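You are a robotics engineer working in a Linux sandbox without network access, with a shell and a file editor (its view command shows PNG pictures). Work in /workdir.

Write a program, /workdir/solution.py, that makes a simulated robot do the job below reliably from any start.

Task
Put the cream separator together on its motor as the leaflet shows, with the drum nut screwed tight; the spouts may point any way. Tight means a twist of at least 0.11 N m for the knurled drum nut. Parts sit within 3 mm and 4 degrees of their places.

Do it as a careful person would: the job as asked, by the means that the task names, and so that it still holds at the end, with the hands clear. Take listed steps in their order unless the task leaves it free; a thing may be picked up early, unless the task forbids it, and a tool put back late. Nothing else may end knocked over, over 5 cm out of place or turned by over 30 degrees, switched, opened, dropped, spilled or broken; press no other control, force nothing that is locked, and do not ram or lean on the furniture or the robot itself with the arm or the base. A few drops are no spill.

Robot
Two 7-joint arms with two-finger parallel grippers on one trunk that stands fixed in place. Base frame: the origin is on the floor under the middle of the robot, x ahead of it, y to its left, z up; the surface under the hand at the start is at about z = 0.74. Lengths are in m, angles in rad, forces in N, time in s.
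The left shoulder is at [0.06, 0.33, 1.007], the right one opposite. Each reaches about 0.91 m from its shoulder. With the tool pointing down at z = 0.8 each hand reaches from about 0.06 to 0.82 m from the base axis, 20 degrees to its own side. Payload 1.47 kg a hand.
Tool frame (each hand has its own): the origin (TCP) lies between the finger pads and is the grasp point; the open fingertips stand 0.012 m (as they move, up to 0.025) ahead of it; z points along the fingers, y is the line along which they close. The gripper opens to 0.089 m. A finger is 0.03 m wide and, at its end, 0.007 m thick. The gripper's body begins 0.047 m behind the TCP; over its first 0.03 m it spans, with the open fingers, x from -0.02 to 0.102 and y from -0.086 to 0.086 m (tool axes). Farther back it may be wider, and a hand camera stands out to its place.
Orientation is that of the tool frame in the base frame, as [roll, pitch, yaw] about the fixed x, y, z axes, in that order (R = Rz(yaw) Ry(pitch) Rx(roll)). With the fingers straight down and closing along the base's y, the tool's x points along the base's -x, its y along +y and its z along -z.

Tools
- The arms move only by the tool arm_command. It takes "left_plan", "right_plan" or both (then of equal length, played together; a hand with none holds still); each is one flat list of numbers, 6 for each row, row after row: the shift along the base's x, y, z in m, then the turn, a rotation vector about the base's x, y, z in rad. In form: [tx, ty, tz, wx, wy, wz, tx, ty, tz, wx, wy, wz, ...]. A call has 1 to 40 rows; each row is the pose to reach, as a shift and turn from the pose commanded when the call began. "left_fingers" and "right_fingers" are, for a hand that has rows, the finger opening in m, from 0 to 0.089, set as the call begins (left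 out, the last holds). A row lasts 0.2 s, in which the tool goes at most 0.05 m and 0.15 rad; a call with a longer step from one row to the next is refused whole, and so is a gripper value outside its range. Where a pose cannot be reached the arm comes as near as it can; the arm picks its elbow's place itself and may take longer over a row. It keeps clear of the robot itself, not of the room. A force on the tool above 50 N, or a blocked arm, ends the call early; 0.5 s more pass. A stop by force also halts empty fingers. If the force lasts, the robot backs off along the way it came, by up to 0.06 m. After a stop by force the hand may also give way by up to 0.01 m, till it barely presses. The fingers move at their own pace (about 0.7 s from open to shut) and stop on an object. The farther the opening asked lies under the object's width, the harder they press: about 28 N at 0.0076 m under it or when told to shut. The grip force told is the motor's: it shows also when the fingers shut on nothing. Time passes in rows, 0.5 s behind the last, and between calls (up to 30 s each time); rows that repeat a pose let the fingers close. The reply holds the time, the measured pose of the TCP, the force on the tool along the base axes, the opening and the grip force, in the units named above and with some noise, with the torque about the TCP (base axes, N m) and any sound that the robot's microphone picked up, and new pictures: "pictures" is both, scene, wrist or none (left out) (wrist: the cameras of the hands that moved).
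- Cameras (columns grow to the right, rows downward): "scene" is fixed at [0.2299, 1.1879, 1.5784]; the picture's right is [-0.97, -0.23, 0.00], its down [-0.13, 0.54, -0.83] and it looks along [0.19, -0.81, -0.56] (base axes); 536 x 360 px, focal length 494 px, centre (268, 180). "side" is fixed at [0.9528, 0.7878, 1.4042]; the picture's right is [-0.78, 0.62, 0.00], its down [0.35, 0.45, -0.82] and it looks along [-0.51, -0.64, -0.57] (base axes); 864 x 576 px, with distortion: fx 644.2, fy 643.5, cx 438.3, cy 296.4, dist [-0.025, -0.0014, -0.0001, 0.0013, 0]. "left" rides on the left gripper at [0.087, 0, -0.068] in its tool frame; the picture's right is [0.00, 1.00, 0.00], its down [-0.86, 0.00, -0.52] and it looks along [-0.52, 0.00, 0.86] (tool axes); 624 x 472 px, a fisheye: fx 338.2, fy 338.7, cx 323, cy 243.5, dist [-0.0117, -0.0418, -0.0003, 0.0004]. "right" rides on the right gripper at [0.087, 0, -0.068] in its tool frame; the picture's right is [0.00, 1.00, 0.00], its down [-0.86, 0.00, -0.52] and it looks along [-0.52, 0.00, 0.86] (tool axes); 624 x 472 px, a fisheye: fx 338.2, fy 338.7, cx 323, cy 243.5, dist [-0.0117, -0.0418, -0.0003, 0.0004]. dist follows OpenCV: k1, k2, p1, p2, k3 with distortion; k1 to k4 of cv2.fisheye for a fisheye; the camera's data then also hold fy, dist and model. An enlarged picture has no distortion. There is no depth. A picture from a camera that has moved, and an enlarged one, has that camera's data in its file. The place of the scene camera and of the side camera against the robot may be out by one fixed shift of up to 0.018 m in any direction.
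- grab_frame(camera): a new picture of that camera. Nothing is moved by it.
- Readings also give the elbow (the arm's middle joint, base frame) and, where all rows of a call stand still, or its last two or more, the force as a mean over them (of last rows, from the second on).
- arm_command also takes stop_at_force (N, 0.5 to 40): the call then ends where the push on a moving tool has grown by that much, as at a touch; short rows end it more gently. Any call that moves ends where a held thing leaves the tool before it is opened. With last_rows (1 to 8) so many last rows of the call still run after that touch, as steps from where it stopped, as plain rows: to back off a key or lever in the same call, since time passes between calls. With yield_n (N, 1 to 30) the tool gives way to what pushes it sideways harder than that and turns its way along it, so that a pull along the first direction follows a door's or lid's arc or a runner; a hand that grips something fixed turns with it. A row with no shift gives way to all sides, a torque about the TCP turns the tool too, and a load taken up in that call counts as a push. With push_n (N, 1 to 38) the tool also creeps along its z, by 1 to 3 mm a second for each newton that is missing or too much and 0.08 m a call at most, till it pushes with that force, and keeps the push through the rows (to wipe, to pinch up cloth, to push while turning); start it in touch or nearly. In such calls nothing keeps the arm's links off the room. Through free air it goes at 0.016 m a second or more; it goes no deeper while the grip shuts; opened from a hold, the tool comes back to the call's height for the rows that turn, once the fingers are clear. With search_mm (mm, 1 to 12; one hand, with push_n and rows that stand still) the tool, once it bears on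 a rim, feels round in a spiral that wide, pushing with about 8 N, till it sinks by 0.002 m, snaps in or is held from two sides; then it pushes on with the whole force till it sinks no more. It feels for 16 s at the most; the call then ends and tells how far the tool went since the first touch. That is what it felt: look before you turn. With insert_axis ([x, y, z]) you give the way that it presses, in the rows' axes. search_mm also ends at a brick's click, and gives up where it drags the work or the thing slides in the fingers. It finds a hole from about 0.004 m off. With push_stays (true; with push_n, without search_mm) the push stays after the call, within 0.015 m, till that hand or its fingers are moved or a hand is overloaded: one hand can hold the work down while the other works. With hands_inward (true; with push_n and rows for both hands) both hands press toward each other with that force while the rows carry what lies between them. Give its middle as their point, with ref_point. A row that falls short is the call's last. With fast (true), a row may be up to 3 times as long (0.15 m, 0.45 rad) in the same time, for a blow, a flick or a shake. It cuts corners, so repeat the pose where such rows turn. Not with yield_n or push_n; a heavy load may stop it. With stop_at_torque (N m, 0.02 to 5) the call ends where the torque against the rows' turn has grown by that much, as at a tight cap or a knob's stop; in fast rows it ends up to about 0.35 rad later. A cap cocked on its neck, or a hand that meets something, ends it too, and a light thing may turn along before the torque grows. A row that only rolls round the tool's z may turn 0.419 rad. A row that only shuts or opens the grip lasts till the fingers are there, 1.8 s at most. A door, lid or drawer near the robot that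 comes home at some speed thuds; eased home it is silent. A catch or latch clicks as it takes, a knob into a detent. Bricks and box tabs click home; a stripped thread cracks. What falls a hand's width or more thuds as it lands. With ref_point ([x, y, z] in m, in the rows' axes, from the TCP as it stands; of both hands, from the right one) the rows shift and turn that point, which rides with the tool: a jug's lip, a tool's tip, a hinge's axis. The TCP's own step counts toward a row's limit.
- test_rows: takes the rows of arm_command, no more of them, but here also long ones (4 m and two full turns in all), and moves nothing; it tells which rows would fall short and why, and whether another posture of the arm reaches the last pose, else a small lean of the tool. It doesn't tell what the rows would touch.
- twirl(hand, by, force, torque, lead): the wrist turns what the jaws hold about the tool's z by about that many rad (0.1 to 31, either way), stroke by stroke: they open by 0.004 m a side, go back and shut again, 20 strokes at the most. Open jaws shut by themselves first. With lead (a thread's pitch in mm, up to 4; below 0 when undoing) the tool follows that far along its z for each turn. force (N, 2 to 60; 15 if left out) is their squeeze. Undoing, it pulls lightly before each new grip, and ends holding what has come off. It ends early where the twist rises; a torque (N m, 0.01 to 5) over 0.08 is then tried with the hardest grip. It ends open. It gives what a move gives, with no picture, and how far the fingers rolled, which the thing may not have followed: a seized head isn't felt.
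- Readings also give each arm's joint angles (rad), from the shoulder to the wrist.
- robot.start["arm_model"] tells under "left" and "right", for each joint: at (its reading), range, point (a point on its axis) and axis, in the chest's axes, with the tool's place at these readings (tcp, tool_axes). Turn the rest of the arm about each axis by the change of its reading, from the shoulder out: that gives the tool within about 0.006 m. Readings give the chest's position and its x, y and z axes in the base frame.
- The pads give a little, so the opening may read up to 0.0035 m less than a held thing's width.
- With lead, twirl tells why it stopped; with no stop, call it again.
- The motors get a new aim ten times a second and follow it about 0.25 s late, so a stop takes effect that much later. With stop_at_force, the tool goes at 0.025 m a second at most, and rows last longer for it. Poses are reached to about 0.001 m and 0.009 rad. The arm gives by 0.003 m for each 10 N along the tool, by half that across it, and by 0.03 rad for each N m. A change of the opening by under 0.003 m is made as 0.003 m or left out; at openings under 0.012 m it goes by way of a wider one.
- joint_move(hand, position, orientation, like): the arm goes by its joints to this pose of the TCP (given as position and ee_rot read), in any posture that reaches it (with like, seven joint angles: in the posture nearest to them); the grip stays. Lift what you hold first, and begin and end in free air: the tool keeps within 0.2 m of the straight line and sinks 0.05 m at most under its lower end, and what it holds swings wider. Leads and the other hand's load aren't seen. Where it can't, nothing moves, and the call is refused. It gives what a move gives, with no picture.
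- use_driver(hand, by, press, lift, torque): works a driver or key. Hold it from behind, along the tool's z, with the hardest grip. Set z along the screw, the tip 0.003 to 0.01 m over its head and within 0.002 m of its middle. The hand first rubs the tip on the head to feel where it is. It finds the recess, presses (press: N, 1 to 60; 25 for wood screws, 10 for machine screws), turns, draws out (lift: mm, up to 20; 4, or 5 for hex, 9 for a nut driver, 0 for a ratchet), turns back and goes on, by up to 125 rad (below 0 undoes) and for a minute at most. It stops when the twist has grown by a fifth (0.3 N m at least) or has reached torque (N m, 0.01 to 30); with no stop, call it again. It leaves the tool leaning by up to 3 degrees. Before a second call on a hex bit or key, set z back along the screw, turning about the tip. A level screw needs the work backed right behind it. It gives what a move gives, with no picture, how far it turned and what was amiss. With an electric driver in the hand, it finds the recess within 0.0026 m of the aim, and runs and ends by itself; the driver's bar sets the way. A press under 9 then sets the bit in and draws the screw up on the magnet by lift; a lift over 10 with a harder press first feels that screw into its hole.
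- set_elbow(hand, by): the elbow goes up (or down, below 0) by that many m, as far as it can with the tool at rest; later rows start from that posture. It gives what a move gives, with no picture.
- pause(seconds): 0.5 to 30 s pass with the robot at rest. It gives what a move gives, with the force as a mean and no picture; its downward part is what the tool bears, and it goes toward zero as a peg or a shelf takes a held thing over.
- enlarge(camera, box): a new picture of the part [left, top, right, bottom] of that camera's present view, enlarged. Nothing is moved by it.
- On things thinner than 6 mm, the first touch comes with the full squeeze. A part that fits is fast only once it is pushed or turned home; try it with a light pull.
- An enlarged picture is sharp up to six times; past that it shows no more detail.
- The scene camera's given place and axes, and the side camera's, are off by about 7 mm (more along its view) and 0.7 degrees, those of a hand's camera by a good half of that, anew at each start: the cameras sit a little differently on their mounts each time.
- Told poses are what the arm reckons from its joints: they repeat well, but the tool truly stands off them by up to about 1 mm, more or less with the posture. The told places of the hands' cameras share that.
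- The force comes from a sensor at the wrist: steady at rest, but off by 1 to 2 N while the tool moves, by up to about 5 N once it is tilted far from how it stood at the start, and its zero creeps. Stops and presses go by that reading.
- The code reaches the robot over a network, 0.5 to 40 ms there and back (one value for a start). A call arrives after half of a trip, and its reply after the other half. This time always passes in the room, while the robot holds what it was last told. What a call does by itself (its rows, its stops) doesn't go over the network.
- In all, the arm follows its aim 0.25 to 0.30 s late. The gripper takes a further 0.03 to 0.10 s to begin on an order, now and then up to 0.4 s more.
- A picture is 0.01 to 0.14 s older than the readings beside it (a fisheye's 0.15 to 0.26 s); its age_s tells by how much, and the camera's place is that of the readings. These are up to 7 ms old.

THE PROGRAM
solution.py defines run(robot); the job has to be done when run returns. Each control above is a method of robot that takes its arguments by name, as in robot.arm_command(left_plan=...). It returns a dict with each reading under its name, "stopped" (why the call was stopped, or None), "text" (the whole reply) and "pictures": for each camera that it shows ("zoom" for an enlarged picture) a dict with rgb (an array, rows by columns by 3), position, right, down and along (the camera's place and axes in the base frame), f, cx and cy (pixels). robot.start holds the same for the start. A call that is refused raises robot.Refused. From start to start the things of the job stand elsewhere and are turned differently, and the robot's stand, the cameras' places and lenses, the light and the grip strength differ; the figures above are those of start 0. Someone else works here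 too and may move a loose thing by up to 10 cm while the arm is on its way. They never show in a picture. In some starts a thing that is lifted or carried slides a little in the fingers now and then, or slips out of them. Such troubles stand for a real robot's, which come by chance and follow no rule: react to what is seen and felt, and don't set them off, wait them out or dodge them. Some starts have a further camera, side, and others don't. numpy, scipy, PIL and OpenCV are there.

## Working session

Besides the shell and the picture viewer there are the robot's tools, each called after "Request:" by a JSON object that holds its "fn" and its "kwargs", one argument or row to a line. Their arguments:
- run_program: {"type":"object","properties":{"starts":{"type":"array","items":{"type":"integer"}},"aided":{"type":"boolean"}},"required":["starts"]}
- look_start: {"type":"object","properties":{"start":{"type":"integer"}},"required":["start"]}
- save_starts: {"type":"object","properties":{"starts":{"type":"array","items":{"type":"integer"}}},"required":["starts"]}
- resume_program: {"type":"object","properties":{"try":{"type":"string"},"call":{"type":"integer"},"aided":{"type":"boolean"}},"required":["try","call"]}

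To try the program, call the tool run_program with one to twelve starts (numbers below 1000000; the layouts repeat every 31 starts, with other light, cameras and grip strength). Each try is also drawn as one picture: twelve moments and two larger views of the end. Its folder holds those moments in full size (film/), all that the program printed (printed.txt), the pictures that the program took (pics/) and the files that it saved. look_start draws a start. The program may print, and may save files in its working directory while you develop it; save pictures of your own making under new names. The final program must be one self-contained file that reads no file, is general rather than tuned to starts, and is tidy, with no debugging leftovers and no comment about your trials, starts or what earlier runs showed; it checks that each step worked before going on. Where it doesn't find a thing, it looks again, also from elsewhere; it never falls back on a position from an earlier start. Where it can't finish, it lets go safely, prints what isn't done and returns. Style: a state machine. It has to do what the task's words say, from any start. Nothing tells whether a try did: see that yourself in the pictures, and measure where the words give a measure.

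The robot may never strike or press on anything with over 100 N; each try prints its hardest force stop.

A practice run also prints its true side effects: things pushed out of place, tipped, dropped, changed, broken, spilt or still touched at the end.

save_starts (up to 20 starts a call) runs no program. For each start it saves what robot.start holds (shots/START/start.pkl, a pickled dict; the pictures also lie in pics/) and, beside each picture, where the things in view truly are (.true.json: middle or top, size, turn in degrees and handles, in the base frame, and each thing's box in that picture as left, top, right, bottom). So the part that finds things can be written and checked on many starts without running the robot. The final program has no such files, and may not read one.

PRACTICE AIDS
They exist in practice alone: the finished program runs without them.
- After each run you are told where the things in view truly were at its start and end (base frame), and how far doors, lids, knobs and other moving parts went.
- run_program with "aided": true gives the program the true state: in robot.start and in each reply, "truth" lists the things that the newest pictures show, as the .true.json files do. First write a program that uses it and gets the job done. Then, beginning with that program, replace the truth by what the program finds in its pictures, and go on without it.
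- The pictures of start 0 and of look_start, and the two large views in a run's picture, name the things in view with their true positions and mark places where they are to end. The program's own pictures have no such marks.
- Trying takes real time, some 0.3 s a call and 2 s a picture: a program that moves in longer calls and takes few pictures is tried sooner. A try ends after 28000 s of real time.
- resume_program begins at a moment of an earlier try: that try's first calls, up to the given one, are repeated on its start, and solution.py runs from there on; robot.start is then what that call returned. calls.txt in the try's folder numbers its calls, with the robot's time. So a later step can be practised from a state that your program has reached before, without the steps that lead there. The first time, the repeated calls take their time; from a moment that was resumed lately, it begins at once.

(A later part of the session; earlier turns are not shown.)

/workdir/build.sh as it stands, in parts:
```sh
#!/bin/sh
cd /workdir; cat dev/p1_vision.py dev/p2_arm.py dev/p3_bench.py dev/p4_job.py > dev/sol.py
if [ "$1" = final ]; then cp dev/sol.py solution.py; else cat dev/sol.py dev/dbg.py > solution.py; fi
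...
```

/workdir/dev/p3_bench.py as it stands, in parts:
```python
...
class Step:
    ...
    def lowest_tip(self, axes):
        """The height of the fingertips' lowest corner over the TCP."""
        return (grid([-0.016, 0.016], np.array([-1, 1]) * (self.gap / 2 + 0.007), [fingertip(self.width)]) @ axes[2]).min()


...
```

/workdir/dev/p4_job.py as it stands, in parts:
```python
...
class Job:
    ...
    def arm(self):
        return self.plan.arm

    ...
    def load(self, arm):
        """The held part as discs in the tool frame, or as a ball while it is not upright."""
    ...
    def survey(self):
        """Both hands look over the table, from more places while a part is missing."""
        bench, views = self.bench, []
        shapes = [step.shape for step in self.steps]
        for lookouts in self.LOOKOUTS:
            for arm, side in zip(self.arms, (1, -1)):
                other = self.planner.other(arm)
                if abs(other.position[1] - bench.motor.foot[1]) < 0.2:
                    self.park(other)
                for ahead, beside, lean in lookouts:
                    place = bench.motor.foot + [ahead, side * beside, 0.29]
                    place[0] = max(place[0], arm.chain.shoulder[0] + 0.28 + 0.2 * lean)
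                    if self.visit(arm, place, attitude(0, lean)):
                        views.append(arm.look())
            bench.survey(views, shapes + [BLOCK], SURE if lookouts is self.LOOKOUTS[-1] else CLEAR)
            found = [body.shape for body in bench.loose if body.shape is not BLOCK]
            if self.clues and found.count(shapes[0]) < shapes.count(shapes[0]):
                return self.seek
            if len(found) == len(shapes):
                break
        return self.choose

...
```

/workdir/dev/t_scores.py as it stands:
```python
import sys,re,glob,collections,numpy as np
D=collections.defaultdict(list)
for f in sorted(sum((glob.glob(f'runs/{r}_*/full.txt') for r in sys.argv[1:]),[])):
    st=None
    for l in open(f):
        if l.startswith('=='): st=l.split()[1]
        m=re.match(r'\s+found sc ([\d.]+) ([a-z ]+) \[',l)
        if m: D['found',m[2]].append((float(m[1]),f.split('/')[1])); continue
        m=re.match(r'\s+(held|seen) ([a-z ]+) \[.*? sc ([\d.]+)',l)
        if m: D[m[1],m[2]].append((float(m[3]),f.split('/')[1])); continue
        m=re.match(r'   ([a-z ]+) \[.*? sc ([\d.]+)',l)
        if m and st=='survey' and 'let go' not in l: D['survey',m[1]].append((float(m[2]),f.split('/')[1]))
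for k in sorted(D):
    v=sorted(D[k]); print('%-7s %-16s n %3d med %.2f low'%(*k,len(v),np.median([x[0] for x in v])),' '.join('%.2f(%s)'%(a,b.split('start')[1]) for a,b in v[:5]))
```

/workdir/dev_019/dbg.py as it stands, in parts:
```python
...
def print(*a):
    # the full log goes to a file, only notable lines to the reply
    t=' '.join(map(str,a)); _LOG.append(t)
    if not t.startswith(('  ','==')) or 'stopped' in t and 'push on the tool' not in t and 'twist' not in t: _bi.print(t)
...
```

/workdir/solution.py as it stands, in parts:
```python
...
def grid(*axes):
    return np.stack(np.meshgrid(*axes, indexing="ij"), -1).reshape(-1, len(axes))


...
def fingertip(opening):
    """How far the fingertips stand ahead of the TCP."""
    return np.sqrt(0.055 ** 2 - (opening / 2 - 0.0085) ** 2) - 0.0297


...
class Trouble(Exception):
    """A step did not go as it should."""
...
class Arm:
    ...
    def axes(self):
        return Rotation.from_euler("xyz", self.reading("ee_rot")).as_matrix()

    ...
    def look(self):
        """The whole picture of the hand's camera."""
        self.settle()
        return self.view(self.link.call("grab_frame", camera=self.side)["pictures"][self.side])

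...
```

```bash
cd /workdir; for s in 66 71; do echo $s; grep -n -A14 "== approach float c" runs/021_start$s/full.txt | cut -c1-200 | tail -32; done; export OMP_NUM_THREADS=1; python3 dev/t_scores.py 021 | tail -30
```

```text
66
75:== approach float chamber call 276 t 521 cpu 46
76-   found sc 0.83 float chamber [ 419.1 -301.1  740. ] tilt 0.0 sc 0.00 true [ 419. -300.] foot 740 tilt 0 yaw -29.0
77-   held float chamber [536.6  72.4 904.2] tilt 0.3 sc 0.79 slid(tool) [0.22 0.31 0.43] open 73.2 true [536.  73.] foot 904 tilt 0 yaw -28.0
78-   let go at float chamber [535.1  74.1 877.9] tilt 0.1 sc 0.00 seat 878
79-   seen float chamber [535.4  73.7 877.8] tilt 0.2 sc 0.81 err [ 0.11 -0.61 -0.19] true [535.  74.] foot 878 tilt 0 yaw -28.0
80-   plan left lean 0 side 0 phi 1.6 -0.2
81:== approach float call 298 t 549 cpu 48
82-   found sc 0.74 float [580.6 216.  740. ] tilt 0.0 sc 0.00 true [581. 216.] foot 740 tilt 0 yaw 169.0
83-   held float [533.9  75.4 932.2] tilt 0.1 sc 0.73 slid(tool) [-0.87 -0.39  0.75] open 56.1 true [534.  75.] foot 933 tilt 0 yaw 67.0
84-   let go at float [534.4  75.1 909.5] tilt 0.4 sc 0.00 seat 888
85-   seen float [534.1  74.2 887.8] tilt 0.0 sc 0.87 err [-0.38 -1.08 -0.19] true [535.  74.] foot 888 tilt 0 yaw 67.0
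86-== nudge float call 322 t 578 cpu 49
87-   seen float [533.4  74.5 887.7] tilt 0.0 sc 0.87 err [-1.06 -0.73 -0.33] true [534.  74.] foot 888 tilt 0 yaw 67.0
88-   plan right lean 0 side 0 phi 0.5 0.4
89-== approach milk hopper call 332 t 591 cpu 49
90-   found sc 0.85 milk hopper [ 600.4 -233.1  740. ] tilt 0.0 sc 0.00 true [ 600. -233.] foot 740 tilt 0 yaw -9.0
91-   held milk hopper [535.6  73.6 932.2] tilt 0.3 sc 0.83 slid(tool) [ 0.25  0.86 -0.17] open 20.8 true [536.  74.] foot 932 tilt 0 yaw -13.0
92-   let go at milk hopper [535.5  74.2 906. ] tilt 0.2 sc 0.00 seat 906
93-   seen milk hopper [535.9  73.9 905.8] tilt 0.1 sc 0.88 err [ 0.63 -0.39 -0.25] true [536.  74.] foot 906 tilt 0 yaw -13.0
94-   plan right lean -0.3 side 0 phi -1.0 -1.1
95-== approach hopper plug call 356 t 621 cpu 51
71
82:== approach float chamber call 301 t 544 cpu 48
83-   found sc 0.85 float chamber [ 343.7 -439.4  739.9] tilt 0.0 sc 0.00 true [ 343. -439.] foot 740 tilt 0 yaw 179.0
84-   held float chamber [486.3  24.7 904.6] tilt 0.1 sc 0.79 slid(tool) [-0.29  1.32 -0.86] open 72.8 true [485.  25.] foot 904 tilt 0 yaw -172.0
85-   let go at float chamber [487.2  24.8 878. ] tilt 0.1 sc 0.00 seat 878
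86-   seen float chamber [487.3  24.7 877.9] tilt 0.2 sc 0.83 err [ 0.96 -0.22 -0.14] true [486.  25.] foot 878 tilt 0 yaw -172.0
87-   plan left lean 0 side 0 phi -1.1 -0.9
88:== approach float call 323 t 571 cpu 50
89-   found sc 0.84 float [ 465.5 -126.3  739.8] tilt 0.0 sc 0.00 true [ 466. -125.] foot 740 tilt 0 yaw -93.0
90-   held float [484.6  23.2 932.4] tilt 0.2 sc 0.71 slid(tool) [-0.04  1.01 -0.29] open 56.7 true [485.  25.] foot 932 tilt 0 yaw -80.0
91-   let go at float [485.1  23.7 909.5] tilt 0.2 sc 0.00 seat 888
92-   seen float [486.8  23.6 887.8] tilt 0.2 sc 0.88 err [ 1.84 -0.31 -0.18] true [487.  25.] foot 888 tilt 0 yaw -81.0
93-== nudge float call 348 t 603 cpu 51
94-   seen float [484.5  24.8 887.9] tilt 0.2 sc 0.84 err [-0.38  0.91 -0.15] true [485.  26.] foot 888 tilt 0 yaw -81.0
95-   plan right lean 0 side 0 phi 0.4 0.4
96-== approach milk hopper call 358 t 616 cpu 51
97-   found sc 0.87 milk hopper [ 530.9 -267.8  739.5] tilt 0.0 sc 0.00 true [ 530. -268.] foot 740 tilt 0 yaw -108.0
98-   held milk hopper [487.   24.7 932.1] tilt 0.2 sc 0.86 slid(tool) [-0.27  0.49 -0.06] open 21.7 true [486.  25.] foot 932 tilt 0 yaw -110.0
99-   let go at milk hopper [487.4  25.5 905.6] tilt 0.1 sc 0.00 seat 906
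100-   seen milk hopper [486.9  27.  905.9] tilt 0.1 sc 0.89 err [ 0.51  2.07 -0.15] true [486.  27.] foot 906 tilt 0 yaw -110.0
101-== centre milk hopper call 382 t 643 cpu 52
102-   let go at milk hopper [486.5  24.4 905.9] tilt 0.1 sc 0.00 seat 906
held    drum base        n  10 med 0.81 low 0.77(64) 0.77(69) 0.78(63) 0.80(66) 0.81(67)
held    drum cone        n  30 med 0.82 low 0.74(69) 0.76(69) 0.76(69) 0.78(64) 0.79(64)
held    drum hood        n  10 med 0.81 low 0.77(69) 0.80(63) 0.80(67) 0.81(64) 0.81(66)
held    drum nut         n  10 med 0.75 low 0.68(69) 0.71(64) 0.73(66) 0.73(68) 0.74(63)
held    float            n  10 med 0.72 low 0.65(64) 0.68(69) 0.71(67) 0.71(71) 0.72(68)
held    float chamber    n  10 med 0.79 low 0.74(91) 0.76(67) 0.77(69) 0.78(76) 0.79(63)
held    hopper plug      n  12 med 0.83 low 0.76(69) 0.78(66) 0.79(67) 0.79(91) 0.80(63)
held    milk hopper      n  10 med 0.84 low 0.81(67) 0.81(91) 0.83(66) 0.84(63) 0.84(76)
held    skim milk spout  n  11 med 0.82 low 0.68(64) 0.71(91) 0.74(63) 0.78(67) 0.80(76)
seen    cream spout      n  12 med 0.82 low 0.77(91) 0.79(63) 0.79(67) 0.80(64) 0.82(66)
seen    drum base        n  10 med 0.84 low 0.77(64) 0.80(69) 0.81(63) 0.83(66) 0.84(67)
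seen    drum cone        n  30 med 0.80 low 0.67(63) 0.69(69) 0.72(64) 0.72(69) 0.74(63)
seen    drum hood        n  10 med 0.81 low 0.78(76) 0.79(91) 0.81(63) 0.81(64) 0.81(71)
seen    drum nut         n  10 med 0.79 low 0.72(67) 0.75(63) 0.75(64) 0.78(69) 0.78(91)
seen    float            n  18 med 0.87 low 0.78(69) 0.81(91) 0.82(64) 0.82(67) 0.84(69)
seen    float chamber    n  12 med 0.81 low 0.76(91) 0.78(67) 0.79(76) 0.80(63) 0.80(63)
seen    hopper plug      n  23 med 0.86 low 0.79(67) 0.80(69) 0.82(66) 0.83(92) 0.84(64)
seen    milk hopper      n  11 med 0.88 low 0.83(67) 0.83(76) 0.85(63) 0.85(91) 0.86(69)
seen    skim milk spout  n  12 med 0.80 low 0.71(63) 0.72(64) 0.76(69) 0.77(91) 0.78(67)
survey  cream spout      n  18 med 0.85 low 0.81(67) 0.81(67) 0.82(91) 0.83(67) 0.84(63)
survey  drum base        n  11 med 0.75 low 0.69(63) 0.72(63) 0.74(66) 0.74(67) 0.75(71)
survey  drum cone        n  41 med 0.83 low 0.64(63) 0.66(63) 0.72(64) 0.75(64) 0.76(63)
survey  drum hood        n  15 med 0.82 low 0.78(66) 0.79(64) 0.79(69) 0.80(63) 0.80(69)
survey  drum nut         n  16 med 0.86 low 0.78(69) 0.80(69) 0.83(64) 0.84(63) 0.84(92)
survey  float            n  18 med 0.85 low 0.78(64) 0.80(64) 0.81(67) 0.81(67) 0.82(67)
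survey  float chamber    n  18 med 0.84 low 0.79(67) 0.79(67) 0.81(67) 0.82(91) 0.83(63)
survey  hopper plug      n  19 med 0.77 low 0.70(67) 0.71(63) 0.71(67) 0.72(63) 0.73(63)
survey  milk hopper      n  19 med 0.85 low 0.77(91) 0.80(76) 0.82(66) 0.82(67) 0.82(67)
survey  round block      n  19 med 0.85 low 0.82(67) 0.83(64) 0.83(67) 0.83(69) 0.83(76)
survey  skim milk spout  n  17 med 0.83 low 0.78(63) 0.79(64) 0.79(69) 0.79(69) 0.80(63)
```

```bash
cd /workdir; sed -n 224,240p runs/021_start64/calls.txt | cut -c1-260; export OMP_NUM_THREADS=1; python3 - <<'E'
import pickle
L=pickle.load(open('runs/021_start64/log.pkl','rb'))
for l in L:
    if 200<l['n']<260 and l.get('truth'):
        t=[t for t in l['truth'] if 'skim' in t['name']]
        print(l['n'],l['state'],l['hand'],(l['p']*1e3).round(),[(x['centre'],x['yaw'],x['tilt']) for x in t])
E
```

```text
224 451.0 s enlarge
225 454.0 s joint_move
226 455.0 s arm_command
227 456.0 s joint_move
228 458.0 s joint_move
229 460.0 s joint_move
230 461.0 s joint_move
231 462.0 s pause
232 462.0 s grab_frame
233 462.1 s enlarge
234 463.1 s arm_command
235 466.1 s arm_command
236 466.8 s arm_command
237 468.0 s arm_command
238 470.8 s joint_move
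239 471.8 s pause
240 471.8 s grab_frame
224 ('check', 'drum nut') right [583. -24. 951.] [([0.753, 0.25, 0.756], 28.0, 0)]
232 ('approach', 'skim milk spout') left [700. 186. 860.] [([0.753, 0.25, 0.756], 28.0, 0)]
233 ('approach', 'skim milk spout') left [700. 186. 860.] [([0.753, 0.25, 0.756], 28.0, 0)]
240 ('survey', 'skim milk spout') left [ 455.  246. 1030.] [([0.705, 0.269, 0.756], 30.0, 0)]
243 ('survey', 'skim milk spout') left [ 555.  246. 1030.] [([0.705, 0.269, 0.756], 30.0, 0)]
246 ('survey', 'skim milk spout') right [ 454. -294. 1030.] [([0.705, 0.269, 0.756], 30.0, 0)]
249 ('survey', 'skim milk spout') right [ 554. -294. 1029.] [([0.705, 0.269, 0.756], 30.0, 0)]
254 ('approach', 'skim milk spout') left [685. 311. 860.] [([0.705, 0.269, 0.756], 30.0, 0)]
255 ('approach', 'skim milk spout') left [685. 311. 860.] [([0.705, 0.269, 0.756], 30.0, 0)]
259 ('grip', 'skim milk spout') left [684. 310. 780.] [([0.705, 0.269, 0.756], 30.0, 0)]
```

```bash
cd /workdir; ls pics start0/pics
```

```text
pics:
a0.png
a1.png
a2.png
a3.png
blob.png
c90.png
feet.png
leaf.png
m0.png
o.png
shelf.png
shelf2.png

start0/pics:
000_left.json
000_left.png
000_right.json
000_right.png
000_scene.json
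000_scene.png
000_side.json
000_side.png
```

View /workdir/pics/leaf.png

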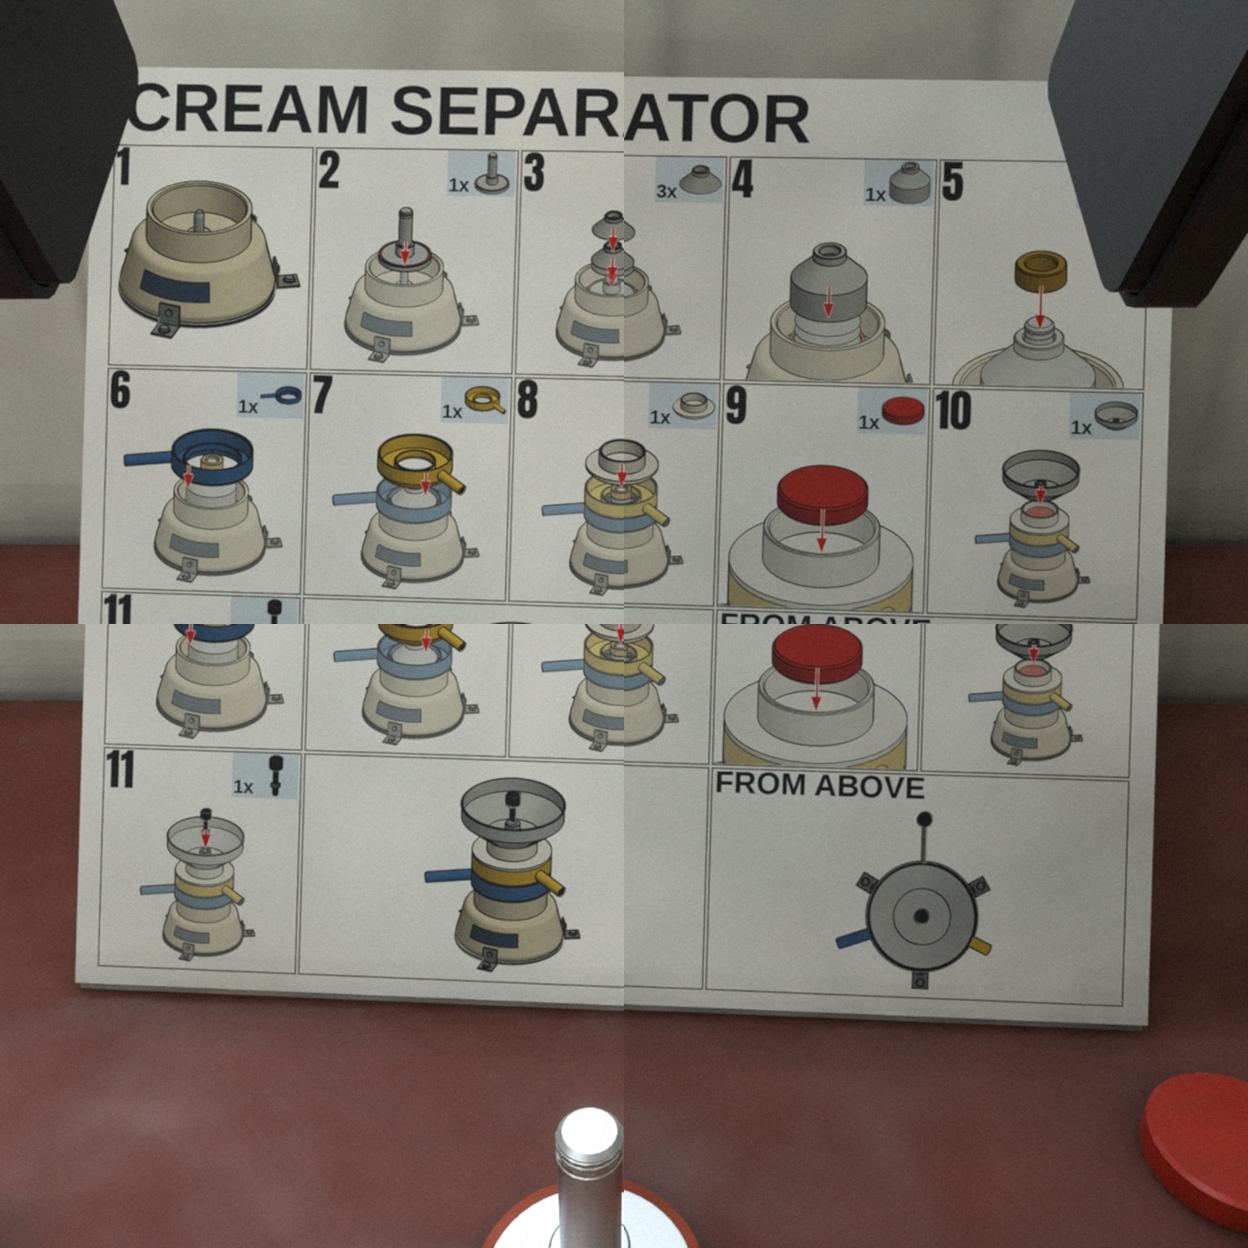

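```bash
cd /workdir; awk 'length>120{print FILENAME": "FNR": "length}' dev/p*.py; python3 -m pyflakes dev/sol.py 2>&1 | head; cat dev/e8.py
```

```text
dev/p3_bench.py: 263: 123
python3.13: No module named pyflakes


# ---- experiment: let parts fall on purpose and see how the recovery copes
def _fall(job,rng,mode):
    arm=job.arm; b=job.held_body()
    if mode=='tilt':
        for k in range(30):
            lean=rng.uniform(0.9,1.25); phi=arm.chain.bearing(b.foot)+rng.uniform(-2,2)
            A=attitude(phi,lean+0.0); pos=np.r_[arm.position[:2],TABLE+rng.uniform(0.08,0.13)]
            if abs(lean-job.plan.lean)>0.8 and job.planner.route(arm,pos,A,job.load(arm)): job.travel(arm,pos,A); break
    else:
        a=rng.uniform(0,7); r=rng.uniform(0.03,0.065) if mode=='motor' else rng.uniform(0.07,0.16)
        pose=job.upright_pose(job.on_axis(job.bench.top+0.025-TABLE)+r*heading(a),job.plan.place)
        if job.planner.route(arm,*pose,job.load(arm)): job.travel(arm,*pose)
    b=job.held_body(); arm.fingers(job.step.gap+0.012); arm.slide(arm.position+0.04*UP); arm.fingers(0); arm.look()
    print('DROPPED',mode,_b(b),'->',_truth(job,b.shape,b.foot))
def run(robot):
    job=_G['job']=Job(robot); rng=np.random.default_rng(int(abs(robot.start['left_position'][0]*1e4+robot.start['pictures']['left']['f']*1e3)))
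    carry0=Job.carry; todo={}
    kind='A' if rng.uniform()<0.55 else 'B'; print('kind',kind)
    class Done(Exception): pass
    def carry(self):
        sh=self.step.shape
        if sh in todo: _fall(self,rng,todo.pop(sh))
        elif kind=='A': raise Done
        return carry0(self)
    Job.carry=carry
    try:
        if kind=='B':
            todo.update({sh:('motor' if rng.uniform()<0.6 else 'near') for sh in (CONE,HOOD,NUT,FLOAT,PLUG) if rng.uniform()<0.6 or sh is NUT})
            job.run()
        else:
            job.find_motor(); job.calibrate(); job.survey()
            for sh in [list(GIRTHS)[k] for k in rng.permutation(6)[:4]]:
                todo[sh]='tilt'; job.steps.sort(key=lambda s:s.shape is not sh); job.troubles=3; job.failed=[]; job.clues=[]; job.bench.doubted=[]; job.part=None
                state=job.choose
                while state:
                    try: state=state()
                    except Trouble as t:
                        print(state.__name__,t); job.troubles+=1; state=job.recover if job.troubles<=12 else None
                    except Done:
                        print('RECOVERED',sh.name,'troubles',job.troubles-3); job.troubles=0
                        try: job.set_down()
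                        except Trouble as t: print('T',t)
                        break
                else: print('FAILED',sh.name)
            job.finish()
    finally:
        print('END t %.0f cpu %.0f'%(job.link.readings['time'],_time.process_time())); pickle.dump(_G['log'],open('log.pkl','wb')); open('full.txt','w').write('\n'.join(_LOG)+'\n')
```

```bash
cd /workdir; cp -r dev dev_021; python3 - <<'E'
import re
p='dev/p3_bench.py'; s=open(p).read()
old="""        return (grid([-0.016, 0.016], np.array([-1, 1]) * (self.gap / 2 + 0.007), [fingertip(self.width)]) @ axes[2]).min()
"""
new="""        outer = self.gap / 2 + 0.007
        return (grid([-0.016, 0.016], [-outer, outer], [fingertip(self.width)]) @ axes[2]).min()
"""
assert old in s; open(p,'w').write(s.replace(old,new))
p='dev/p4_job.py'; s=open(p).read()
old="""                        views.append(arm.look())
            bench.survey("""
new="""                        views.append(arm.look())
            if not views:
                raise Trouble("neither hand gets to look over the table")
            bench.survey("""
assert old in s; open(p,'w').write(s.replace(old,new))
E
./build.sh final; awk 'length>120' solution.py; wc -l solution.py; python3 - <<'E'
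# unused names check
import ast,re,collections
src=open('/workdir/solution.py').read(); t=ast.parse(src)
defs=[n.name for n in ast.walk(t) if isinstance(n,(ast.FunctionDef,ast.ClassDef))]
defs+=[x.id for n in t.body if isinstance(n,ast.Assign) for tg in n.targets for x in ast.walk(tg) if isinstance(x,ast.Name)]
defs+=[x.attr for n in ast.walk(t) if isinstance(n,ast.Assign) for tg in n.targets for x in ast.walk(tg) if isinstance(x,ast.Attribute)]
for d in sorted(set(defs)):
    if len(re.findall(r'\b'+d+r'\b',src))<2: print('unused',d)
for f in ast.walk(t):
    if isinstance(f,ast.FunctionDef):
        st={x.id for x in ast.walk(f) if isinstance(x,ast.Name) and isinstance(x.ctx,ast.Store)}|{a.arg for a in f.args.args}
        ld={x.id for x in ast.walk(f) if isinstance(x,ast.Name) and isinstance(x.ctx,ast.Load)}
        u=st-ld-{'_','self'}
        if u: print(f.name,u)
print(re.findall(r'truth|open\(|pickle|debug|trial',src))
E
```

```text
1998 solution.py
unused ix_
[]
```

Request:
{"fn": "run_program", "kwargs": {
  "starts": [103,104,106,108,110,111,113,115,116,117]
}}

```text
start 103: the program ran to its end; ended at 701 s after 433 calls; force stops 0; side effects: none; picture: runs/022_start103/film.png
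truly, at the start (base frame, m): drum base middle [0.726, 0.127, 0.778], turned 165.0 degrees; drum cone middle [0.619, 0.181, 0.752], turned 23.0 degrees; drum cone middle [0.524, 0.387, 0.752], turned 174.0 degrees; drum cone middle [0.453, 0.177, 0.752], turned -139.0 degrees; drum hood middle [0.435, 0.486, 0.768], turned -124.0 degrees; skim milk spout middle [0.69, 0.339, 0.756], turned -92.0 degrees; cream spout middle [0.4, -0.063, 0.756], turned 173.0 degrees; float chamber middle [0.472, -0.435, 0.757], turned 24.0 degrees; float middle [0.533, -0.181, 0.746], turned 84.0 degrees; milk hopper middle [0.728, -0.33, 0.769], turned -2.0 degrees; hopper plug middle [0.531, -0.112, 0.772], turned -122.0 degrees; knurled drum nut middle [0.446, 0.329, 0.746], turned 153.0 degrees; round block middle [0.685, -0.13, 0.75], turned -90.0 degrees
truly, at the end (base frame, m): drum base middle [0.586, 0.025, 0.842], turned 142.0 degrees; drum cone middle [0.586, 0.025, 0.826], turned 4.0 degrees; drum cone middle [0.585, 0.026, 0.846], turned 149.0 degrees; drum hood middle [0.586, 0.025, 0.84], turned -162.0 degrees; skim milk spout middle [0.603, -0.003, 0.842], turned -58.0 degrees; cream spout middle [0.562, 0.029, 0.868], turned 171.0 degrees; float chamber middle [0.586, 0.026, 0.895], turned 38.0 degrees; float middle [0.584, 0.026, 0.894], turned 63.0 degrees; milk hopper middle [0.586, 0.026, 0.935], turned -2.0 degrees; hopper plug middle [0.586, 0.026, 0.948], turned -110.0 degrees; knurled drum nut middle [0.586, 0.025, 0.875], turned 155.0 degrees; round block middle [0.685, -0.13, 0.75], turned -90.0 degrees
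grip: the fingers met something on the way down to the skim milk spout

start 104: the program ran to its end; ended at 712 s after 439 calls; force stops 0; side effects: none; picture: runs/022_start104/film.png
truly, at the start (base frame, m): drum base middle [0.459, 0.051, 0.778], turned 109.0 degrees; drum cone middle [0.482, 0.152, 0.752], turned -6.0 degrees; drum cone middle [0.587, 0.172, 0.752], turned 119.0 degrees; drum cone middle [0.747, -0.008, 0.752], turned 48.0 degrees; drum hood middle [0.58, 0.058, 0.768], turned 3.0 degrees; skim milk spout middle [0.752, 0.333, 0.756], turned -58.0 degrees; cream spout middle [0.442, -0.196, 0.756], turned 131.0 degrees; float chamber middle [0.444, -0.401, 0.757], turned -35.0 degrees; float middle [0.599, -0.237, 0.746], turned 41.0 degrees; milk hopper middle [0.661, -0.475, 0.769], turned 132.0 degrees; hopper plug middle [0.71, -0.166, 0.772], turned 127.0 degrees; knurled drum nut middle [0.538, 0.294, 0.746], turned -158.0 degrees; round block middle [0.685, -0.23, 0.75], turned -90.0 degrees
truly, at the end (base frame, m): drum base middle [0.585, -0.075, 0.842], turned 93.0 degrees; drum cone middle [0.586, -0.076, 0.846], turned -17.0 degrees; drum cone middle [0.585, -0.076, 0.836], turned 104.0 degrees; drum cone middle [0.586, -0.076, 0.826], turned 34.0 degrees; drum hood middle [0.586, -0.076, 0.84], turned -22.0 degrees; skim milk spout middle [0.617, -0.062, 0.842], turned 23.0 degrees; cream spout middle [0.567, -0.06, 0.868], turned 142.0 degrees; float chamber middle [0.586, -0.075, 0.895], turned -32.0 degrees; float middle [0.584, -0.075, 0.894], turned 37.0 degrees; milk hopper middle [0.585, -0.074, 0.935], turned 137.0 degrees; hopper plug middle [0.585, -0.075, 0.949], turned 121.0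 degrees; knurled drum nut middle [0.585, -0.075, 0.875], turned 163.0 degrees; round block middle [0.685, -0.23, 0.75], turned -90.0 degrees
grip: the drum nut is no longer between the fingers

start 106: the program ran to its end; ended at 719 s after 442 calls; force stops 0; side effects: none; picture: runs/022_start106/film.png
truly, at the start (base frame, m): drum base middle [0.42, 0.216, 0.778], turned 8.0 degrees; drum cone middle [0.693, 0.247, 0.752], turned 141.0 degrees; drum cone middle [0.411, 0.52, 0.752], turned 171.0 degrees; drum cone middle [0.555, 0.306, 0.752], turned 41.0 degrees; drum hood middle [0.371, 0.352, 0.768], turned -10.0 degrees; skim milk spout middle [0.646, 0.481, 0.756], turned 25.0 degrees; cream spout middle [0.423, -0.057, 0.756], turned -12.0 degrees; float chamber middle [0.418, -0.273, 0.757], turned -50.0 degrees; float middle [0.727, 0.149, 0.746], turned -1.0 degrees; milk hopper middle [0.636, -0.24, 0.769], turned -145.0 degrees; hopper plug middle [0.648, 0.161, 0.772], turned 101.0 degrees; knurled drum nut middle [0.386, 0.075, 0.746], turned -72.0 degrees; round block middle [0.635, -0.08, 0.75], turned -90.0 degrees
truly, at the end (base frame, m): drum base middle [0.536, 0.075, 0.842], turned -21.0 degrees; drum cone middle [0.536, 0.075, 0.836], turned 117.0 degrees; drum cone middle [0.536, 0.075, 0.846], turned 131.0 degrees; drum cone middle [0.536, 0.075, 0.826], turned 15.0 degrees; drum hood middle [0.536, 0.075, 0.84], turned -26.0 degrees; skim milk spout middle [0.564, 0.057, 0.842], turned -30.0 degrees; cream spout middle [0.537, 0.052, 0.868], turned -85.0 degrees; float chamber middle [0.535, 0.076, 0.895], turned -21.0 degrees; float middle [0.534, 0.076, 0.894], turned 5.0 degrees; milk hopper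 middle [0.535, 0.076, 0.935], turned -148.0 degrees; hopper plug middle [0.536, 0.075, 0.948], turned 89.0 degrees; knurled drum nut middle [0.536, 0.075, 0.875], turned 155.0 degrees; round block middle [0.635, -0.08, 0.75], turned -90.0 degrees
carry: stopped (right hand): the held thing left the tool; the commanded pose is now the measured one

start 108: the program ran to its end; ended at 724 s after 444 calls; force stops 0; side effects: none; picture: runs/022_start108/film.png
truly, at the start (base frame, m): drum base middle [0.432, 0.358, 0.778], turned 67.0 degrees; drum cone middle [0.586, 0.259, 0.752], turned -118.0 degrees; drum cone middle [0.486, 0.141, 0.752], turned -95.0 degrees; drum cone middle [0.706, 0.152, 0.752], turned 43.0 degrees; drum hood middle [0.696, -0.026, 0.768], turned -150.0 degrees; skim milk spout middle [0.803, 0.337, 0.756], turned 123.0 degrees; cream spout middle [0.452, -0.15, 0.756], turned -86.0 degrees; float chamber middle [0.474, -0.384, 0.757], turned 179.0 degrees; float middle [0.578, -0.142, 0.746], turned 32.0 degrees; milk hopper middle [0.667, -0.376, 0.769], turned -100.0 degrees; hopper plug middle [0.592, 0.175, 0.772], turned -72.0 degrees; knurled drum nut middle [0.619, 0.391, 0.746], turned 70.0 degrees; round block middle [0.685, -0.13, 0.75], turned -90.0 degrees
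truly, at the end (base frame, m): drum base middle [0.586, 0.025, 0.842], turned 44.0 degrees; drum cone middle [0.586, 0.025, 0.846], turned -144.0 degrees; drum cone middle [0.586, 0.025, 0.826], turned -118.0 degrees; drum cone middle [0.586, 0.025, 0.836], turned 24.0 degrees; drum hood middle [0.586, 0.025, 0.84], turned -158.0 degrees; skim milk spout middle [0.557, 0.043, 0.842], turned 149.0 degrees; cream spout middle [0.565, 0.013, 0.868], turned -149.0 degrees; float chamber middle [0.585, 0.026, 0.895], turned -174.0 degrees; float middle [0.583, 0.026, 0.894], turned 56.0 degrees; milk hopper middle [0.585, 0.026, 0.935], turned -91.0 degrees; hopper plug middle [0.585, 0.025, 0.948], turned -66.0 degrees; knurled drum nut middle [0.586, 0.025, 0.875], turned 53.0 degrees; round block middle [0.685, -0.13, 0.75], turned -90.0 degrees
grip: stopped in row 5 (right hand): the held thing left the tool; the commanded pose is now the measured one
grip: the hopper plug has left the fingers
carry: stopped (left hand): the held thing left the tool; the commanded pose is now the measured one
the hopper plug is not down on its seat

start 110: the program ran to its end; ended at 675 s after 419 calls; force stops 0; side effects: none; picture: runs/022_start110/film.png
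truly, at the start (base frame, m): drum base middle [0.434, 0.02, 0.778], turned -166.0 degrees; drum cone middle [0.464, 0.19, 0.752], turned -93.0 degrees; drum cone middle [0.477, 0.375, 0.752], turned 59.0 degrees; drum cone middle [0.622, 0.148, 0.752], turned -109.0 degrees; drum hood middle [0.545, 0.032, 0.768], turned 49.0 degrees; skim milk spout middle [0.659, 0.332, 0.756], turned 122.0 degrees; cream spout middle [0.441, -0.179, 0.756], turned 155.0 degrees; float chamber middle [0.433, -0.503, 0.757], turned -22.0 degrees; float middle [0.695, 0.014, 0.746], turned 1.0 degrees; milk hopper middle [0.614, -0.46, 0.769], turned -174.0 degrees; hopper plug middle [0.692, -0.158, 0.772], turned 91.0 degrees; knurled drum nut middle [0.38, 0.343, 0.746], turned 56.0 degrees; round block middle [0.685, -0.23, 0.75], turned -90.0 degrees
truly, at the end (base frame, m): drum base middle [0.585, -0.076, 0.842], turned -177.0 degrees; drum cone middle [0.586, -0.076, 0.836], turned -106.0 degrees; drum cone middle [0.586, -0.076, 0.846], turned 36.0 degrees; drum cone middle [0.585, -0.076, 0.826], turned -125.0 degrees; drum hood middle [0.586, -0.076, 0.84], turned -31.0 degrees; skim milk spout middle [0.568, -0.047, 0.842], turned 121.0 degrees; cream spout middle [0.564, -0.068, 0.868], turned 161.0 degrees; float chamber middle [0.586, -0.075, 0.895], turned -6.0 degrees; float middle [0.585, -0.075, 0.894], turned -9.0 degrees; milk hopper middle [0.585, -0.075, 0.935], turned -170.0 degrees; hopper plug middle [0.586, -0.075, 0.948], turned 101.0 degrees; knurled drum nut middle [0.585, -0.076, 0.875], turned 46.0 degrees; round block middle [0.685, -0.23, 0.75], turned -90.0 degrees

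start 111: the program ran to its end; ended at 666 s after 395 calls; force stops 0; side effects: none; picture: runs/022_start111/film.png
truly, at the start (base frame, m): drum base middle [0.352, 0.594, 0.778], turned 2.0 degrees; drum cone middle [0.299, 0.362, 0.752], turned -88.0 degrees; drum cone middle [0.439, 0.278, 0.752], turned 118.0 degrees; drum cone middle [0.646, 0.216, 0.752], turned 34.0 degrees; drum hood middle [0.541, 0.34, 0.768], turned -172.0 degrees; skim milk spout middle [0.654, 0.554, 0.756], turned 70.0 degrees; cream spout middle [0.312, -0.044, 0.756], turned -55.0 degrees; float chamber middle [0.344, -0.224, 0.757], turned 95.0 degrees; float middle [0.665, 0.028, 0.746], turned -174.0 degrees; milk hopper middle [0.555, -0.25, 0.769], turned 48.0 degrees; hopper plug middle [0.509, -0.008, 0.772], turned 78.0 degrees; knurled drum nut middle [0.689, 0.319, 0.746], turned 66.0 degrees; round block middle [0.585, -0.03, 0.75], turned -90.0 degrees
truly, at the end (base frame, m): drum base middle [0.486, 0.125, 0.842], turned -56.0 degrees; drum cone middle [0.486, 0.125, 0.846], turned -111.0 degrees; drum cone middle [0.486, 0.126, 0.826], turned 94.0 degrees; drum cone middle [0.486, 0.125, 0.836], turned 13.0 degrees; drum hood middle [0.486, 0.126, 0.84], turned 154.0 degrees; skim milk spout middle [0.501, 0.154, 0.842], turned 62.0 degrees; cream spout middle [0.509, 0.128, 0.868], turned 9.0 degrees; float chamber middle [0.485, 0.124, 0.895], turned 104.0 degrees; float middle [0.485, 0.125, 0.894], turned 138.0 degrees; milk hopper middle [0.485, 0.124, 0.935], turned 52.0 degrees; hopper plug middle [0.485, 0.124, 0.948], turned 90.0 degrees; knurled drum nut middle [0.486, 0.125, 0.875], turned 58.0 degrees; round block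 middle [0.585, -0.03, 0.75], turned -90.0 degrees

start 113: the program ran to its end; ended at 673 s after 414 calls; force stops 0; side effects: none; picture: runs/022_start113/film.png
truly, at the start (base frame, m): drum base middle [0.475, 0.194, 0.778], turned -1.0 degrees; drum cone middle [0.411, 0.097, 0.752], turned 102.0 degrees; drum cone middle [0.652, 0.177, 0.752], turned 97.0 degrees; drum cone middle [0.406, 0.337, 0.752], turned -167.0 degrees; drum hood middle [0.339, -0.025, 0.768], turned -178.0 degrees; skim milk spout middle [0.752, 0.34, 0.756], turned -26.0 degrees; cream spout middle [0.396, -0.205, 0.756], turned -89.0 degrees; float chamber middle [0.444, -0.452, 0.757], turned -69.0 degrees; float middle [0.666, -0.103, 0.746], turned 171.0 degrees; milk hopper middle [0.671, -0.362, 0.769], turned -93.0 degrees; hopper plug middle [0.655, 0.087, 0.772], turned 138.0 degrees; knurled drum nut middle [0.531, 0.109, 0.746], turned -102.0 degrees; round block middle [0.635, -0.18, 0.75], turned -90.0 degrees
truly, at the end (base frame, m): drum base middle [0.535, -0.025, 0.842], turned -24.0 degrees; drum cone middle [0.535, -0.025, 0.826], turned 77.0 degrees; drum cone middle [0.535, -0.025, 0.836], turned 71.0 degrees; drum cone middle [0.535, -0.026, 0.846], turned 169.0 degrees; drum hood middle [0.536, -0.026, 0.84], turned 163.0 degrees; skim milk spout middle [0.502, -0.023, 0.842], turned 176.0 degrees; cream spout middle [0.532, -0.048, 0.868], turned -97.0 degrees; float chamber middle [0.534, -0.024, 0.895], turned -53.0 degrees; float middle [0.534, -0.025, 0.894], turned 128.0 degrees; milk hopper middle [0.534, -0.024, 0.935], turned -92.0 degrees; hopper plug middle [0.535, -0.024, 0.948], turned 141.0 degrees; knurled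 drum nut middle [0.535, -0.025, 0.875], turned -158.0 degrees; round block middle [0.635, -0.18, 0.75], turned -90.0 degrees

start 115: the program ran to its end; ended at 711 s after 427 calls; force stops 0; side effects: none; picture: runs/022_start115/film.png
truly, at the start (base frame, m): drum base middle [0.663, -0.011, 0.778], turned -151.0 degrees; drum cone middle [0.267, 0.237, 0.752], turned 80.0 degrees; drum cone middle [0.492, 0.158, 0.752], turned 82.0 degrees; drum cone middle [0.652, 0.155, 0.752], turned 36.0 degrees; drum hood middle [0.392, 0.168, 0.768], turned -102.0 degrees; skim milk spout middle [0.382, 0.407, 0.756], turned 112.0 degrees; cream spout middle [0.346, -0.119, 0.756], turned -86.0 degrees; float chamber middle [0.342, -0.4, 0.757], turned 173.0 degrees; float middle [0.51, -0.083, 0.748], turned 5.0 degrees; milk hopper middle [0.521, -0.325, 0.769], turned 98.0 degrees; hopper plug middle [0.448, -0.116, 0.772], turned 10.0 degrees; knurled drum nut middle [0.311, 0.062, 0.746], turned -128.0 degrees; round block middle [0.585, -0.13, 0.75], turned -90.0 degrees
truly, at the end (base frame, m): drum base middle [0.486, 0.025, 0.842], turned 170.0 degrees; drum cone middle [0.486, 0.025, 0.846], turned 55.0 degrees; drum cone middle [0.486, 0.025, 0.826], turned 49.0 degrees; drum cone middle [0.486, 0.025, 0.836], turned -2.0 degrees; drum hood middle [0.486, 0.025, 0.84], turned -143.0 degrees; skim milk spout middle [0.477, 0.057, 0.842], turned 104.0 degrees; cream spout middle [0.505, 0.011, 0.868], turned -35.0 degrees; float chamber middle [0.485, 0.025, 0.895], turned 175.0 degrees; float middle [0.484, 0.026, 0.894], turned 15.0 degrees; milk hopper middle [0.486, 0.026, 0.935], turned 103.0 degrees; hopper plug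 middle [0.486, 0.026, 0.948], turned 73.0 degrees; knurled drum nut middle [0.486, 0.025, 0.875], turned -144.0 degrees; round block middle [0.585, -0.13, 0.75], turned -90.0 degrees
the float has to be stood elsewhere first

start 116: the program ran to its end; ended at 695 s after 421 calls; force stops 0; side effects: none; picture: runs/022_start116/film.png
truly, at the start (base frame, m): drum base middle [0.338, -0.032, 0.778], turned 0.0 degrees; drum cone middle [0.399, 0.134, 0.752], turned 21.0 degrees; drum cone middle [0.356, 0.313, 0.752], turned 45.0 degrees; drum cone middle [0.675, 0.004, 0.752], turned -98.0 degrees; drum hood middle [0.518, 0.082, 0.768], turned -12.0 degrees; skim milk spout middle [0.687, 0.201, 0.756], turned -176.0 degrees; cream spout middle [0.39, -0.188, 0.756], turned -118.0 degrees; float chamber middle [0.427, -0.404, 0.757], turned -131.0 degrees; float middle [0.543, -0.207, 0.746], turned -136.0 degrees; milk hopper middle [0.676, -0.358, 0.769], turned -100.0 degrees; hopper plug middle [0.653, -0.13, 0.772], turned -132.0 degrees; knurled drum nut middle [0.484, 0.195, 0.746], turned -50.0 degrees; round block middle [0.635, -0.23, 0.75], turned -90.0 degrees
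truly, at the end (base frame, m): drum base middle [0.535, -0.075, 0.842], turned -24.0 degrees; drum cone middle [0.535, -0.075, 0.836], turned -13.0 degrees; drum cone middle [0.536, -0.075, 0.846], turned 22.0 degrees; drum cone middle [0.536, -0.076, 0.826], turned -119.0 degrees; drum hood middle [0.536, -0.076, 0.84], turned -26.0 degrees; skim milk spout middle [0.51, -0.053, 0.842], turned 139.0 degrees; cream spout middle [0.512, -0.08, 0.868], turned -168.0 degrees; float chamber middle [0.535, -0.076, 0.895], turned -131.0 degrees; float middle [0.533, -0.076, 0.894], turned 1.0 degrees; milk hopper middle [0.534, -0.076, 0.935], turned -104.0 degrees; hopper plug middle [0.534, -0.076, 0.948], turned -88.0 degrees; knurled drum nut middle [0.535, -0.075, 0.875], turned -70.0 degrees; round block middle [0.635, -0.23, 0.75], turned -90.0 degrees
grip: the fingers met something on the way down to the float chamber

start 117: the program ran to its end; ended at 668 s after 407 calls; force stops 0; side effects: none; picture: runs/022_start117/film.png
truly, at the start (base frame, m): drum base middle [0.419, 0.234, 0.778], turned 59.0 degrees; drum cone middle [0.297, 0.338, 0.752], turned -16.0 degrees; drum cone middle [0.532, 0.379, 0.752], turned -110.0 degrees; drum cone middle [0.604, 0.19, 0.752], turned -131.0 degrees; drum hood middle [0.639, 0.399, 0.768], turned -46.0 degrees; skim milk spout middle [0.427, 0.558, 0.756], turned 12.0 degrees; cream spout middle [0.337, -0.094, 0.756], turned 133.0 degrees; float chamber middle [0.372, -0.366, 0.757], turned -101.0 degrees; float middle [0.612, -0.147, 0.746], turned 83.0 degrees; milk hopper middle [0.581, -0.305, 0.769], turned -178.0 degrees; hopper plug middle [0.633, 0.073, 0.772], turned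 138.0 degrees; knurled drum nut middle [0.388, 0.397, 0.746], turned -138.0 degrees; round block middle [0.535, -0.08, 0.75], turned -90.0 degrees; separator leaflet middle [0.795, 0.1, 0.873], turned -94.0 degrees
truly, at the end (base frame, m): drum base middle [0.435, 0.076, 0.842], turned 48.0 degrees; drum cone middle [0.436, 0.076, 0.836], turned -27.0 degrees; drum cone middle [0.436, 0.076, 0.846], turned -124.0 degrees; drum cone middle [0.436, 0.076, 0.826], turned -141.0 degrees; drum hood middle [0.436, 0.076, 0.84], turned -58.0 degrees; skim milk spout middle [0.462, 0.054, 0.842], turned -39.0 degrees; cream spout middle [0.422, 0.094, 0.868], turned 127.0 degrees; float chamber middle [0.435, 0.075, 0.895], turned -98.0 degrees; float middle [0.435, 0.075, 0.894], turned 59.0 degrees; milk hopper middle [0.436, 0.075, 0.935], turned -167.0 degrees; hopper plug middle [0.436, 0.075, 0.948], turned 128.0 degrees; knurled drum nut middle [0.435, 0.076, 0.875], turned -154.0 degrees; round block middle [0.535, -0.08, 0.75], turned -90.0 degrees
```

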